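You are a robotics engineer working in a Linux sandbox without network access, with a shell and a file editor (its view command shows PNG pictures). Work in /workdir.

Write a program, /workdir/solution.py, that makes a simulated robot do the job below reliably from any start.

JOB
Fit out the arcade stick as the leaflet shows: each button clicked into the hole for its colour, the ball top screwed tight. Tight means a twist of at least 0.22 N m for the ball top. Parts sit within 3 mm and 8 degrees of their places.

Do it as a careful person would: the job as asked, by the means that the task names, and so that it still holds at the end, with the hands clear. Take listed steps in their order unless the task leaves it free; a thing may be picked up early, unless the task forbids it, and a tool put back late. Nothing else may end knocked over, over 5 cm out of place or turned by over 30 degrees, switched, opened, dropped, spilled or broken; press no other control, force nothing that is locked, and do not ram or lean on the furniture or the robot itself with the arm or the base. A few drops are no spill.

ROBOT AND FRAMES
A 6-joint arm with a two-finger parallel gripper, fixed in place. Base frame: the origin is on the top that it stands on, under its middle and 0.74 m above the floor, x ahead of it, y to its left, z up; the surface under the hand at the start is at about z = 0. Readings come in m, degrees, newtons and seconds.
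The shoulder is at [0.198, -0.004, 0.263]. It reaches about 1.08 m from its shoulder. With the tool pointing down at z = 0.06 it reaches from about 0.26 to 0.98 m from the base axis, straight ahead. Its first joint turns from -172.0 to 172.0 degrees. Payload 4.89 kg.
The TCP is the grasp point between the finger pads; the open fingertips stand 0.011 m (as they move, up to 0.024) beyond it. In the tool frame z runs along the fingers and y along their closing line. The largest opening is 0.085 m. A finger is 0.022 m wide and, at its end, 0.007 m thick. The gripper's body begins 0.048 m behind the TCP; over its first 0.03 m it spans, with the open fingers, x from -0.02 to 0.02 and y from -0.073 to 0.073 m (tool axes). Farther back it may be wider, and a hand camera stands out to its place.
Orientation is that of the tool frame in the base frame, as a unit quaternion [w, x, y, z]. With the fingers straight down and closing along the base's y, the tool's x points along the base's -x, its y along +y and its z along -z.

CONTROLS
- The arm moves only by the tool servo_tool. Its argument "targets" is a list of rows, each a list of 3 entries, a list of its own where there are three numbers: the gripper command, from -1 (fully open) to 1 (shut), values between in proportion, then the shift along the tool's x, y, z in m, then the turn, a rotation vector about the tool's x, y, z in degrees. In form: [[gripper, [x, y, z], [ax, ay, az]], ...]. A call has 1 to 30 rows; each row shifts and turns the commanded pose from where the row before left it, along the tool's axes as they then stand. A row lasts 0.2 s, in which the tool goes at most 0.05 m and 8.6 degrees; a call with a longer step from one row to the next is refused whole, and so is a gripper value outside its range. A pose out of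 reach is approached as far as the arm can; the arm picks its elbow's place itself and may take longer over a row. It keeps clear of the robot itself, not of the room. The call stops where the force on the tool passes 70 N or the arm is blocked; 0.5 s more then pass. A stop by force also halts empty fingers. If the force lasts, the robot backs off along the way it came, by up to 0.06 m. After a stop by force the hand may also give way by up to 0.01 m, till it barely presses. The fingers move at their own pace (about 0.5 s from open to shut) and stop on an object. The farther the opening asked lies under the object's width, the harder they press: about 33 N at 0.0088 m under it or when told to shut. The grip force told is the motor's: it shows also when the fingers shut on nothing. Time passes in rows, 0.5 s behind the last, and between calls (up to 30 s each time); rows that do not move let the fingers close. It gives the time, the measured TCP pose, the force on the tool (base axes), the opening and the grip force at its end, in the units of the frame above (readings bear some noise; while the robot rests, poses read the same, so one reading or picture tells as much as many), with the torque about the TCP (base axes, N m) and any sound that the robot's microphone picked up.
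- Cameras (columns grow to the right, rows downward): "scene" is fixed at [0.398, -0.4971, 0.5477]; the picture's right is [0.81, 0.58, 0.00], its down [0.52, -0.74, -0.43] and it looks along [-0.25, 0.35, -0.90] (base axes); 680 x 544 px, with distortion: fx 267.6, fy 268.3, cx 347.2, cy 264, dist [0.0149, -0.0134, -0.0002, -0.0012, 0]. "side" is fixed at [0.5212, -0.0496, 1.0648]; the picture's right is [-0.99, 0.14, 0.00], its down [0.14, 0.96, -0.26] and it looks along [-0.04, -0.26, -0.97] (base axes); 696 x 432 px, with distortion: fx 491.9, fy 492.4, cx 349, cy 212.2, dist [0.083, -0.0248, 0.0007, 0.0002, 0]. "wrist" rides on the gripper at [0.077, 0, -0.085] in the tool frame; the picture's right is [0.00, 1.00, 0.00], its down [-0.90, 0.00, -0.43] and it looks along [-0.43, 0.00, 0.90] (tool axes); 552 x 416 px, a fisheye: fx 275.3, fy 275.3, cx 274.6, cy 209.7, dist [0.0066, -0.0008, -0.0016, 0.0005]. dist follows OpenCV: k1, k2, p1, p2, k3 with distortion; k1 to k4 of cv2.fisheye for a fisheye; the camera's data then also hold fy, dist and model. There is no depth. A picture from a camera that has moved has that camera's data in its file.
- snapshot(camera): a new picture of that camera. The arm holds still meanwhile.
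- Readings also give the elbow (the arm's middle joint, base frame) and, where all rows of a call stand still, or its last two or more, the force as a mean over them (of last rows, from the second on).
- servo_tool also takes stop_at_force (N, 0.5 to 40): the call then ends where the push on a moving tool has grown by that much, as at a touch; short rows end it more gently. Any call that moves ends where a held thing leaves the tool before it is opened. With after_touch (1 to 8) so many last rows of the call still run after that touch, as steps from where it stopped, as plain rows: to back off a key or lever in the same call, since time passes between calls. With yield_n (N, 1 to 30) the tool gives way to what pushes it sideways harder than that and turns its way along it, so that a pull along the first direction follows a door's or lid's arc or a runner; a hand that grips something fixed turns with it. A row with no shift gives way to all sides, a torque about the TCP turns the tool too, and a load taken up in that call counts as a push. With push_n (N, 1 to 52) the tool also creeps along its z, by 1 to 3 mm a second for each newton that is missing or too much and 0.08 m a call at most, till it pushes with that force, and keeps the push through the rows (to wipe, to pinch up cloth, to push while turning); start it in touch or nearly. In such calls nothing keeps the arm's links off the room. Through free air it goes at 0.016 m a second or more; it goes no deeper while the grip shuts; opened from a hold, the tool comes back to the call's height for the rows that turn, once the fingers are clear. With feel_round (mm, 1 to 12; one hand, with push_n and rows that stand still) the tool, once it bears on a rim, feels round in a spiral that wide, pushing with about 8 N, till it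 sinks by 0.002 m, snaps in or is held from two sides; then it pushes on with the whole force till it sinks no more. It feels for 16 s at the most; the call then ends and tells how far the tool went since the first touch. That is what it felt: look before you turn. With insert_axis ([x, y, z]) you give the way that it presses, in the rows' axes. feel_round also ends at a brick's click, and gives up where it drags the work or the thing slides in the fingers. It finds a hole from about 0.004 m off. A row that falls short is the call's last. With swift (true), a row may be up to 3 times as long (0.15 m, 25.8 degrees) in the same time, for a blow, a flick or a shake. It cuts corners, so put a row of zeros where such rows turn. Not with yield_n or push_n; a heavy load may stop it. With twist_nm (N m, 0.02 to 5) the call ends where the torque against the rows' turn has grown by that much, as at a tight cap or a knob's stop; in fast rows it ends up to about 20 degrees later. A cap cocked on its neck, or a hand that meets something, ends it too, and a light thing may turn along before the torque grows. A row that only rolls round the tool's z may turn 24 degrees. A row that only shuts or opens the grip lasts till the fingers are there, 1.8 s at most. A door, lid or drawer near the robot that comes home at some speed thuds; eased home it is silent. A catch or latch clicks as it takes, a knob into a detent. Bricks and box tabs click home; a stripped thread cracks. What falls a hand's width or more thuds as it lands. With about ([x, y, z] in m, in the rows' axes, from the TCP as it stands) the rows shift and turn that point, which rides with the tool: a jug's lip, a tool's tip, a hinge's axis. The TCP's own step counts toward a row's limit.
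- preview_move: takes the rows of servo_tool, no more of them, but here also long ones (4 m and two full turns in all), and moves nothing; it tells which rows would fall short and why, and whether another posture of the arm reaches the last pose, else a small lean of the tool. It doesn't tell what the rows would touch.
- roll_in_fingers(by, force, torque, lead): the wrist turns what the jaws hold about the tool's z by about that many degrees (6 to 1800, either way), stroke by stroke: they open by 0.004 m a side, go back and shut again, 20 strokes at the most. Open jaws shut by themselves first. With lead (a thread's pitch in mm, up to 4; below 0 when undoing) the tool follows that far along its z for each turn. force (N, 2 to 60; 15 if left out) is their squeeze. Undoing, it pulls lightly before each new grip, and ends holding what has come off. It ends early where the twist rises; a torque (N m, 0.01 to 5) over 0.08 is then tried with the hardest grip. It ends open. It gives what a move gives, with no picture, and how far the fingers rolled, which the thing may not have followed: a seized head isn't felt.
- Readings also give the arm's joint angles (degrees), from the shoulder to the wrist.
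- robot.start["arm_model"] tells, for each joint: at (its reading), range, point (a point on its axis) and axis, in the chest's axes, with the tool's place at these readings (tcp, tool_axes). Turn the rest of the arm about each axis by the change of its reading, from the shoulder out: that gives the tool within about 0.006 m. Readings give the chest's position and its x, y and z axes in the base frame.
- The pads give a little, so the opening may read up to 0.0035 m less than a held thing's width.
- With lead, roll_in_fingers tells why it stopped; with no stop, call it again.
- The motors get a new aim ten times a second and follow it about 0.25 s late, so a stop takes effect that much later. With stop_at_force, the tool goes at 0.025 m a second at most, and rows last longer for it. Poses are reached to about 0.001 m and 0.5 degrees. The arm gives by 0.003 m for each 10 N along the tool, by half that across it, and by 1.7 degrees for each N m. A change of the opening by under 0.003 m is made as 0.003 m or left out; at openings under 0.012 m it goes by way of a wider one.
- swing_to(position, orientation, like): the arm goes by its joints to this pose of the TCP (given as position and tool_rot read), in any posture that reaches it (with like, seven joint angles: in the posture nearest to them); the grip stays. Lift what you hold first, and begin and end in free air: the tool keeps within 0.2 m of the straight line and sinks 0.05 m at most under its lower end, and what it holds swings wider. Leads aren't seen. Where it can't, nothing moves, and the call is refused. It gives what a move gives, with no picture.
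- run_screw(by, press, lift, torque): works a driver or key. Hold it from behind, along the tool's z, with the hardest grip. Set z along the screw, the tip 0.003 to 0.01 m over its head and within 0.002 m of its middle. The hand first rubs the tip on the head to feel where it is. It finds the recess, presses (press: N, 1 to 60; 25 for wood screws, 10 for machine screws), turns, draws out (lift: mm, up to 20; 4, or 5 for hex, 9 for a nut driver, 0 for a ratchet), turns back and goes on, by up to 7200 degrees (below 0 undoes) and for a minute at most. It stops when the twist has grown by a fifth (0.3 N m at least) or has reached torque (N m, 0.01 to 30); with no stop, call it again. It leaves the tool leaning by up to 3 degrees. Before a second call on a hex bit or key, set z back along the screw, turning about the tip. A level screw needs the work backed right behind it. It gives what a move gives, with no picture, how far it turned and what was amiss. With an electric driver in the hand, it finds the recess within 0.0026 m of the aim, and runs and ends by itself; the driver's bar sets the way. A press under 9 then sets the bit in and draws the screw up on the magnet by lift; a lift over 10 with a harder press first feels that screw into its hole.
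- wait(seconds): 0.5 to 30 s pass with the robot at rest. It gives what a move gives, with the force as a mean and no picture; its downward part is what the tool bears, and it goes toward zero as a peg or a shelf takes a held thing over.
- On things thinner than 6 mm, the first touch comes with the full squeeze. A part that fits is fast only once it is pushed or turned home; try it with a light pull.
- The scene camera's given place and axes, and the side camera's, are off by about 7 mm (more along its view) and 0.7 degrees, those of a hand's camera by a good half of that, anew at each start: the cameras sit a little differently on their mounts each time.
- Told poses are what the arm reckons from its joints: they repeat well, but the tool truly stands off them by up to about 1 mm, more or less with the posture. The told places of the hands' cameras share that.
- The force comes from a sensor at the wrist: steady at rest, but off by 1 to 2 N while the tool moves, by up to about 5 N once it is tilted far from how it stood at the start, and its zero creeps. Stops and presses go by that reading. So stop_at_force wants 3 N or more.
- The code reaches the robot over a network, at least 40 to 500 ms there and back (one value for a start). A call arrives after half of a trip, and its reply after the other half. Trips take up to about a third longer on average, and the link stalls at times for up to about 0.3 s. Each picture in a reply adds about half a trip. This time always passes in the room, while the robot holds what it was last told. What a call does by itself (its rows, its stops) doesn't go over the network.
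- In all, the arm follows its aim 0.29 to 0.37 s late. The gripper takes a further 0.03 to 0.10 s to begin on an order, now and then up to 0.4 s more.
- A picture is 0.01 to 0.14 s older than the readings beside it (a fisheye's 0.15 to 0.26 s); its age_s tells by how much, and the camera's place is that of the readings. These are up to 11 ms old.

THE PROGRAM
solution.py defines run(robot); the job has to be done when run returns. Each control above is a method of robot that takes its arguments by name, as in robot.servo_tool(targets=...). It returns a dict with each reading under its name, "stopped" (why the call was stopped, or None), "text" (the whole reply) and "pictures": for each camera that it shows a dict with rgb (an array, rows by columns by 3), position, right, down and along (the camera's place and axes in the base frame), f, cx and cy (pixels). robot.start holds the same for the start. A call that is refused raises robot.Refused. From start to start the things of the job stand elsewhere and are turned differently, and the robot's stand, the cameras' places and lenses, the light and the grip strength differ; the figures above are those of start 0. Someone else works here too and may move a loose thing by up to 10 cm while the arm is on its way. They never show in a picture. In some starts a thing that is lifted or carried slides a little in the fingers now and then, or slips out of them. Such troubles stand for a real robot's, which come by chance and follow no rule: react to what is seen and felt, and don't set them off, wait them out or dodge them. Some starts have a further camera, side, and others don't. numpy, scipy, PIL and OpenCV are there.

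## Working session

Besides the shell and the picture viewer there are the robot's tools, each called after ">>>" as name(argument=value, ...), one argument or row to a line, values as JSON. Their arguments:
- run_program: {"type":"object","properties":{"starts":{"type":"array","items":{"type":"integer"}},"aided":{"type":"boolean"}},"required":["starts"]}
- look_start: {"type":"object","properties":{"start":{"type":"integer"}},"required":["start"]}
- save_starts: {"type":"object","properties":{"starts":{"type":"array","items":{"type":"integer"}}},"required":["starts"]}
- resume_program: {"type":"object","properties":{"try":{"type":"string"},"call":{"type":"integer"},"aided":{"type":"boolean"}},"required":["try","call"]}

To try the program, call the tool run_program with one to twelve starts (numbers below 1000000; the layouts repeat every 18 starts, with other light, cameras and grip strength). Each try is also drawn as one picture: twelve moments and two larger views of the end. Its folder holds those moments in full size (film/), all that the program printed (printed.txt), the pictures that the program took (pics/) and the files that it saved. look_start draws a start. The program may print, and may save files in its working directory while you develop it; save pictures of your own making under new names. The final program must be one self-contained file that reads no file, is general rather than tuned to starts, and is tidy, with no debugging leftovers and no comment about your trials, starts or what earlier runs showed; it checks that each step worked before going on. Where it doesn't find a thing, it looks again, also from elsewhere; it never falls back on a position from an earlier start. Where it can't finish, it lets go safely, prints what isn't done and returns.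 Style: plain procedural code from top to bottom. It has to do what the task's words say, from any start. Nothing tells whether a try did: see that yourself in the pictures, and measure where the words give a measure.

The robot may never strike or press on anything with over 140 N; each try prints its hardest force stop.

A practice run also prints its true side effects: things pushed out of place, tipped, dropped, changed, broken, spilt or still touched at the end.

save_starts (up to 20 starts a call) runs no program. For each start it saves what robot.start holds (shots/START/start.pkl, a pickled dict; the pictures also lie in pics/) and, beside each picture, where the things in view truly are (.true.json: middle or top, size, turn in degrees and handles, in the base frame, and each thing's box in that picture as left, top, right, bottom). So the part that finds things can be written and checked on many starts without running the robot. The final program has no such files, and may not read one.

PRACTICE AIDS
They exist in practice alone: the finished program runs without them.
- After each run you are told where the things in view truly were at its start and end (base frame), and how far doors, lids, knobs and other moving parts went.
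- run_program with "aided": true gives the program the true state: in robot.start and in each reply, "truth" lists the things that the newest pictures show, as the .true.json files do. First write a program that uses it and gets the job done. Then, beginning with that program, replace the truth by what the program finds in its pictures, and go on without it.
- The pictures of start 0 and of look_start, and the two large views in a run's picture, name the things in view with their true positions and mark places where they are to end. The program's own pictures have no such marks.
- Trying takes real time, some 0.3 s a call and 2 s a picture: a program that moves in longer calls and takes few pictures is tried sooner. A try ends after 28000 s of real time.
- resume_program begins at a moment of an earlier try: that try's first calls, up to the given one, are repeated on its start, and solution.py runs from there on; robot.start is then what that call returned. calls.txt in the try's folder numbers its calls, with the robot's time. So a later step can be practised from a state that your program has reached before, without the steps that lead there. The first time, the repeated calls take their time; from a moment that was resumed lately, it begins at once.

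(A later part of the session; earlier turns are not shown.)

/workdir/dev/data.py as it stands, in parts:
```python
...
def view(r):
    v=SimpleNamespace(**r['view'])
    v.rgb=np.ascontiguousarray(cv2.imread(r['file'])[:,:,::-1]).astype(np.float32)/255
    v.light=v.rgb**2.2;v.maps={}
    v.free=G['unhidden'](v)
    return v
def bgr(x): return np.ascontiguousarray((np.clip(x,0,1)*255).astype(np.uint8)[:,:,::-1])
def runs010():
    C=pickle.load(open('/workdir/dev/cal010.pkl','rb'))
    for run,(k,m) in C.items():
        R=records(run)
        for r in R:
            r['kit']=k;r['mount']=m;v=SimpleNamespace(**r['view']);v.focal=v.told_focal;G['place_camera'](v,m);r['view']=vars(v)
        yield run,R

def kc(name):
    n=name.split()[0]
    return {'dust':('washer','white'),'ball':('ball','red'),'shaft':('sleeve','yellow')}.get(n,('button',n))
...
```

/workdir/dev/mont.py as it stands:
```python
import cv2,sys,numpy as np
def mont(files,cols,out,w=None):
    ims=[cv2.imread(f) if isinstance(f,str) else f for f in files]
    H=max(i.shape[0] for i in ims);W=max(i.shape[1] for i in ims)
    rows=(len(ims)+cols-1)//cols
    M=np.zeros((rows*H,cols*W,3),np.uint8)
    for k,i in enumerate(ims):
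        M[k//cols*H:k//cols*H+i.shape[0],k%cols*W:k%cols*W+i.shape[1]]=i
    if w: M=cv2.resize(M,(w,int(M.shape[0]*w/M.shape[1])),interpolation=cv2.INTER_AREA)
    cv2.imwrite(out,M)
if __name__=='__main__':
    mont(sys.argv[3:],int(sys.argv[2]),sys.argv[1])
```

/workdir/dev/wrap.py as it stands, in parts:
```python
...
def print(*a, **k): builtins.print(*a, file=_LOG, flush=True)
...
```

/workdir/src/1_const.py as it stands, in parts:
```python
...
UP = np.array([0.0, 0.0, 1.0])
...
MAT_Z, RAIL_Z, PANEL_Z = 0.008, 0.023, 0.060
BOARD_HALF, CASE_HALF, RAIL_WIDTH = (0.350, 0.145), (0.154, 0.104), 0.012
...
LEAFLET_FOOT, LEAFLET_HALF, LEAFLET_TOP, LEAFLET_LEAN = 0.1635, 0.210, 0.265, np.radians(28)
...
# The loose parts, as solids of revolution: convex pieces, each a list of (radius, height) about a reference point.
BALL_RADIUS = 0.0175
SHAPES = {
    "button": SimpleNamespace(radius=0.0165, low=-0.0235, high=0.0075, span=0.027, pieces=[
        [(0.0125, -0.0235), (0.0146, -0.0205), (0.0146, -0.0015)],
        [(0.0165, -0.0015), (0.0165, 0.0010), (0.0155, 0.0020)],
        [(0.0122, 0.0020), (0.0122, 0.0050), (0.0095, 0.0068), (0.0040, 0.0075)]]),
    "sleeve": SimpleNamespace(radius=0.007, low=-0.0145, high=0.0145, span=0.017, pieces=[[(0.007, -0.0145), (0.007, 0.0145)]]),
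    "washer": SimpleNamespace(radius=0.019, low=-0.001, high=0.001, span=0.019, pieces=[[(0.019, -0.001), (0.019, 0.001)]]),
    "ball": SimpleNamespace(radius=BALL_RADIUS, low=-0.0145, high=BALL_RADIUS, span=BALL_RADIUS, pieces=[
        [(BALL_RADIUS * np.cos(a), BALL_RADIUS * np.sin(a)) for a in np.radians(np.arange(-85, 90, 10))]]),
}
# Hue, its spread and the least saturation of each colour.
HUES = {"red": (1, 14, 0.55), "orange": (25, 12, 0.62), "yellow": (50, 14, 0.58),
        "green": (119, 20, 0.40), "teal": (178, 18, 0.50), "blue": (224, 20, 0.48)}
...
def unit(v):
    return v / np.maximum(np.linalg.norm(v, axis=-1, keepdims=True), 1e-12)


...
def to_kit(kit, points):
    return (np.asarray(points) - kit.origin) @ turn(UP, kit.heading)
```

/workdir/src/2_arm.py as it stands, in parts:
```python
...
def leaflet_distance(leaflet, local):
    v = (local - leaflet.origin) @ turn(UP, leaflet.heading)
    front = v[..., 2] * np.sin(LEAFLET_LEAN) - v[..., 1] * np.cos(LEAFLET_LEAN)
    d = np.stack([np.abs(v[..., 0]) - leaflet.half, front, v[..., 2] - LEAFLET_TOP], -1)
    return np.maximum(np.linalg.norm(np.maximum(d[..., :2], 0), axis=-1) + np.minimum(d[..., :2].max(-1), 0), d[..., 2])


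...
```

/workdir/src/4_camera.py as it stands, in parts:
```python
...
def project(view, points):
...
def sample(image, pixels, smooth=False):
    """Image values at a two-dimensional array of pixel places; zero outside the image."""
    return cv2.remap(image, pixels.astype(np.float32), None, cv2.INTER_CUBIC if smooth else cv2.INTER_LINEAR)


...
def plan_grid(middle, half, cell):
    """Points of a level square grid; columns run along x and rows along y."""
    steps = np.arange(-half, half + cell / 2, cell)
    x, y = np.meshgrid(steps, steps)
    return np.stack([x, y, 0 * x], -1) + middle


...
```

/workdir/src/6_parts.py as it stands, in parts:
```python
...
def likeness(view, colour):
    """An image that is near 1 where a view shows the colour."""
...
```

```bash
cd /workdir && python3 - <<'E'
s=open('/workdir/src/1_const.py').read()
old=s[s.index('BALL_RADIUS = '):s.index('# Hue, its')]
new='''BALL_RADIUS = 0.0175
SHAPES = {
    "button": SimpleNamespace(radius=0.0165, low=-0.024, high=0.007, span=0.027, pieces=[
        [(0.0120, -0.0239), (0.0146, -0.0206), (0.0147, -0.0010)],
        [(0.0165, -0.0010), (0.0165, 0.0011), (0.0155, 0.0021)],
        [(0.0122, 0.0020), (0.0122, 0.0051), (0.0095, 0.0067), (0.0040, 0.0071)]]),
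    "sleeve": SimpleNamespace(radius=0.007, low=-0.0145, high=0.0145, span=0.016, pieces=[[(0.0064, -0.0146), (0.0064, 0.0146)]]),
    "washer": SimpleNamespace(radius=0.019, low=-0.002, high=0.0, span=0.019, pieces=[[(0.019, -0.0002), (0.019, 0.0)]]),
    "ball": SimpleNamespace(radius=BALL_RADIUS, low=-0.0152, high=BALL_RADIUS, span=BALL_RADIUS, pieces=[
        [(BALL_RADIUS * np.cos(a), BALL_RADIUS * np.sin(a)) for a in np.radians(np.arange(-85, 90, 10))]]),
}
'''
open('/workdir/src/1_const.py','w').write(s.replace(old,new))
E
cat >> src/6_parts.py <<'E'


def floor_height(job, points):
    """The height of the table, the mat or the panel under points."""
    flat = np.abs(to_kit(job.kit, points)[..., :2])
    return job.kit.origin[2] + np.where((flat < CASE_HALF).all(-1), PANEL_Z, np.where((flat < BOARD_HALF).all(-1), MAT_Z, 0))


def clear_view(job, view, points):
    """For points: is nothing of the case or the leaflet in front of them, nor the leaflet right behind?"""
    eye, local = to_kit(job.kit, view.p), to_kit(job.kit, points)
    fall = (local - eye) / np.maximum(eye[2] - local[..., 2:], 1e-3)
    at_panel = eye + fall * (eye[2] - PANEL_Z)
    behind_case = (local[..., 2] < PANEL_Z) & (np.abs(at_panel[..., :2]) < CASE_HALF).all(-1)
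    heights = np.linspace(0, LEAFLET_TOP, 12)
    on_leaflet = np.min([leaflet_distance(job.leaflet, eye + fall * (eye[2] - z)) for z in heights if z < eye[2]], axis=0) < 0.002
    return ~behind_case & ~on_leaflet


def find_blobs(job, views, colours, middle, half):
    """Patches of the colours, of about a part's size, in a square of the work top; the clearest first."""
    cell = 0.0025
    grid = plan_grid(middle, half + 0.035, cell)
    grid[..., 2] = floor_height(job, grid) + 0.018
    pixels = [project(view, grid) for view in views]
    weights = [sample(view.free, place) * clear_view(job, view, grid) * unit(view.p - grid)[..., 2].clip(0) ** 10
               / np.linalg.norm(view.p - grid, axis=-1) ** 4 for view, place in zip(views, pixels)]
    total = np.sum(weights, axis=0) + 1e-3
    r = np.linalg.norm(plan_grid(np.zeros(3), 0.035, cell), axis=-1)
    blobs = []
    for colour in colours:
        plan = np.sum([weight * sample(likeness(view, colour), place) for view, place, weight in zip(views, pixels, weights)], axis=0) / total
        score = np.zeros(plan.shape)
        for radius in (0.016, 0.008) if colour == "yellow" else (0.016,):
            disc, ring = r < radius, np.abs(r - radius - 0.013) < 0.004
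            score = np.maximum(score, cv2.filter2D(plan, -1, disc / disc.sum() - 1.5 * ring / ring.sum()))
        score[np.abs(grid - middle)[..., :2].max(-1) > half] = 0
        while score.max() > 0.15:
            peak = np.unravel_index(score.argmax(), score.shape)
            blobs.append(SimpleNamespace(kind="button", colour=colour, p=grid[peak], axis=UP, score=score[peak], measured=False))
            score[np.linalg.norm(grid - grid[peak], axis=-1) < 0.027] = 0
    return sorted(blobs, key=lambda blob: -blob.score)
E
cd dev; cat > t_blob.py <<'E'
from data import *
import time
globals().update(G)
for run,R in runs010():
    V=[view(r) for r in R if r['tag']=='over'];job=SimpleNamespace(kit=R[-1]['kit'],leaflet=R[-1]['leaflet'])
    T={}
    for r in R:
        if r['tag'][0]=='close': T[r['tag']]=1
    t=time.time();B=find_blobs(job,V,['white',*HUES],job.kit.origin,0.55);t=time.time()-t
    hit=[];o=[]
    for tag in T:
        k,c=kc(tag[1]);b=[b for b in B if b.colour==c and np.linalg.norm(b.p[:2]-tag[2][:2])<0.025]
        o.append('%s %.2f/%d'%(tag[1][:3],b[0].score,np.linalg.norm(b[0].p[:2]-tag[2][:2])*1e3) if b else tag[1][:3]+' MISSING');hit+=b[:1]
    print(run[-2:],round(t,1),' '.join(o))
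    print('    false',[(b.colour,round(b.score,2),to_kit(job.kit,b.p)[:2].round(2).tolist()) for b in B if not any(b is h for h in hit) and b.score>0.3],len(B)-len(hit))
E
python3 t_blob.py | sed 's/np.float64//g'
```

```text
19 0.9 dus 0.89/0 bal 0.96/0 sha 0.68/2 blu 0.96/0 yel 0.98/1 red 0.93/2 gre 0.88/0 ora 0.97/2 whi 0.99/1 whi 0.99/1 tea 0.90/3
    false [('white', (0.53), [-0.25, 0.22]), ('white', (0.43), [-0.2, 0.17]), ('white', (0.43), [-0.55, 0.06]), ('white', (0.41), [-0.3, 0.38]), ('white', (0.38), [-0.27, 0.24]), ('white', (0.35), [-0.2, 0.21]), ('white', (0.3), [0.52, -0.26])] 20
20 0.9 bal 0.96/0 dus 0.86/3 sha MISSING blu 0.84/0 ora 0.61/0 gre 0.77/0 yel 0.78/2 whi 0.98/1 tea 0.93/1 whi 1.00/2 red 0.95/2
    false [('white', (0.56), [-0.41, 0.49]), ('white', (0.53), [-0.23, 0.37]), ('white', (0.43), [-0.26, 0.38]), ('white', (0.34), [-0.29, 0.38])] 27
21 0.9 dus 0.91/2 bal 0.91/1 sha 0.41/1 blu 0.94/0 red 0.77/1 whi 0.99/0 ora 0.79/2 tea 0.94/1 gre 0.91/1 yel 0.94/0 whi 1.00/2
    false [('white', (0.34), [-0.12, -0.08]), ('white', (0.32), [-0.36, 0.38]), ('white', (0.32), [0.13, -0.09]), ('white', (0.31), [0.14, 0.09])] 27
22 0.9 bal 0.98/1 dus 0.85/2 sha 0.26/3 blu 0.96/0 yel 0.90/1 whi 0.92/2 gre 0.88/1 tea 0.91/1 red 0.99/2 ora 0.96/2 whi 1.00/2
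    false [('white', (0.52), [0.31, 0.38]), ('white', (0.4), [0.32, -0.42]), ('white', (0.38), [0.23, 0.39]), ('white', (0.32), [0.28, 0.34]), ('white', (0.3), [-0.53, 0.04])] 24
24 0.9 dus 0.88/2 bal 0.93/1 sha 0.18/2 blu 0.99/0 tea 0.95/0 yel 0.95/1 red 0.62/0 gre 0.93/0 whi 0.90/3 whi 0.99/1 ora 0.95/2
    false [('white', (0.49), [-0.3, -0.24]), ('white', (0.45), [-0.23, 0.38]), ('white', (0.43), [-0.3, -0.19]), ('white', (0.41), [-0.46, 0.52]), ('white', (0.39), [-0.26, 0.38]), ('white', (0.35), [0.01, -0.17]), ('white', (0.34), [-0.01, -0.22]), ('white', (0.32), [-0.35, -0.25]), ('white', (0.3), [-0.41, 0.49])] 36
25 0.8 dus 0.83/3 sha 0.28/2 bal 0.96/2 yel 0.92/1 red 0.77/1 blu 0.76/1 ora 0.86/0 gre 0.89/0 tea 0.92/1 whi 0.96/1 whi 0.99/2
    false [('white', (0.46), [-0.24, 0.38]), ('white', (0.43), [-0.27, 0.38]), ('white', (0.4), [-0.41, 0.48]), ('white', (0.36), [-0.3, 0.38]), ('white', (0.35), [0.53, -0.51]), ('white', (0.34), [-0.15, 0.09])] 19
26 0.9 dus 0.87/1 bal 0.94/1 sha 0.53/1 tea 0.87/0 blu 0.87/1 gre 0.87/1 yel 0.93/0 whi 0.97/0 red 0.92/2 whi 0.96/1 ora 0.97/1
    false [('white', (0.64), [-0.23, 0.38]), ('white', (0.38), [-0.42, 0.49]), ('white', (0.32), [-0.26, 0.38])] 20
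29 0.9 dus 0.88/3 bal 0.94/2 sha 0.56/0 blu 0.82/1 red 0.95/0 whi 0.87/3 whi 1.00/1 yel 0.91/0 gre 0.83/1 ora 0.94/2 tea 0.92/2
    false [('white', (0.71), [-0.57, 0.08]), ('white', (0.69), [0.14, 0.08]), ('white', (0.66), [0.34, -0.42]), ('white', (0.58), [0.19, 0.17]), ('white', (0.44), [0.1, -0.42]), ('white', (0.43), [0.2, 0.29]), ('white', (0.42), [0.2, 0.22]), ('white', (0.42), [-0.12, -0.42]), ('white', (0.35), [0.2, 0.25]), ('white', (0.33), [0.31, -0.41]), ('white', (0.33), [-0.42, -0.31]), ('white', (0.32), [0.14, -0.09])] 37
30 0.9 dus 0.89/4 sha 0.36/2 bal 0.94/1 yel 0.92/0 blu 0.98/1 gre 0.93/2 red 0.92/5 ora 0.95/1 whi 0.99/0 whi 1.00/1 tea 0.92/1
    false [('white', (0.36), [-0.26, 0.38]), ('white', (0.34), [-0.24, 0.38])] 23
31 0.9 dus 0.91/2 bal 0.95/0 sha 0.42/3 yel 0.93/0 blu 0.96/0 red 0.58/1 gre 0.92/0 ora 0.91/1 tea 0.89/0 whi 1.00/3 whi 1.00/1
    false [('white', (0.59), [-0.23, 0.38]), ('white', (0.36), [-0.12, -0.08]), ('white', (0.35), [-0.26, 0.38])] 22
33 0.9 bal 0.89/1 dus 0.83/2 sha 0.34/1 blu 0.99/0 yel 0.85/2 whi 0.98/1 ora 0.83/1 whi 0.99/0 tea 0.96/2 gre 0.98/1 red 0.94/2
    false [('white', (0.62), [-0.23, 0.38]), ('white', (0.56), [-0.08, -0.32]), ('white', (0.44), [0.33, -0.41]), ('white', (0.42), [-0.33, 0.37]), ('white', (0.4), [0.36, 0.37]), ('white', (0.39), [-0.27, 0.37]), ('white', (0.37), [-0.22, -0.48]), ('white', (0.36), [-0.39, 0.37]), ('white', (0.35), [-0.01, -0.22]), ('teal', (0.33), [-0.51, -0.07]), ('white', (0.32), [-0.22, -0.41]), ('white', (0.31), [-0.19, -0.31]), ('white', (0.3), [0.01, -0.17])] 35
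34 0.9 dus 0.87/2 bal 0.95/0 sha 0.35/0 blu 0.98/1 gre 0.92/0 yel 0.92/1 whi 0.99/1 red 0.87/1 tea 0.94/1 ora 0.90/1 whi 0.99/0
    false [('white', (0.62), [-0.42, 0.5]), ('white', (0.4), [-0.26, 0.38]), ('white', (0.37), [-0.23, 0.38])] 23
```

```bash
cd /workdir/dev; cat > t_slv.py <<'E'
from data import *
from mont import mont
globals().update(G)
HUES['brass']=(55,15,0.42)
ims=[]
for run,R in runs010():
    p=[np.array(r['tag'][2]) for r in R if r['tag'][1]=='shaft sleeve'][0]
    for r in [r for r in R if r['tag']=='over'][1:]+[r for r in R if r['tag'][1]=='shaft sleeve'][:1]:
        v=view(r);u=tuple(map(float,project(v,p)));n=40 if r['tag']=='over' else 60
        ims.append(np.hstack([cv2.resize(cv2.getRectSubPix(x,(n,n),u),(100,100),interpolation=cv2.INTER_NEAREST) for x in(bgr(v.rgb),bgr(np.dstack([likeness(v,'yellow')]*3)),bgr(np.dstack([likeness(v,'brass')]*3)))]))
mont(ims,6,'a.png')
E
python3 t_slv.py
```

```text
(no output)
```

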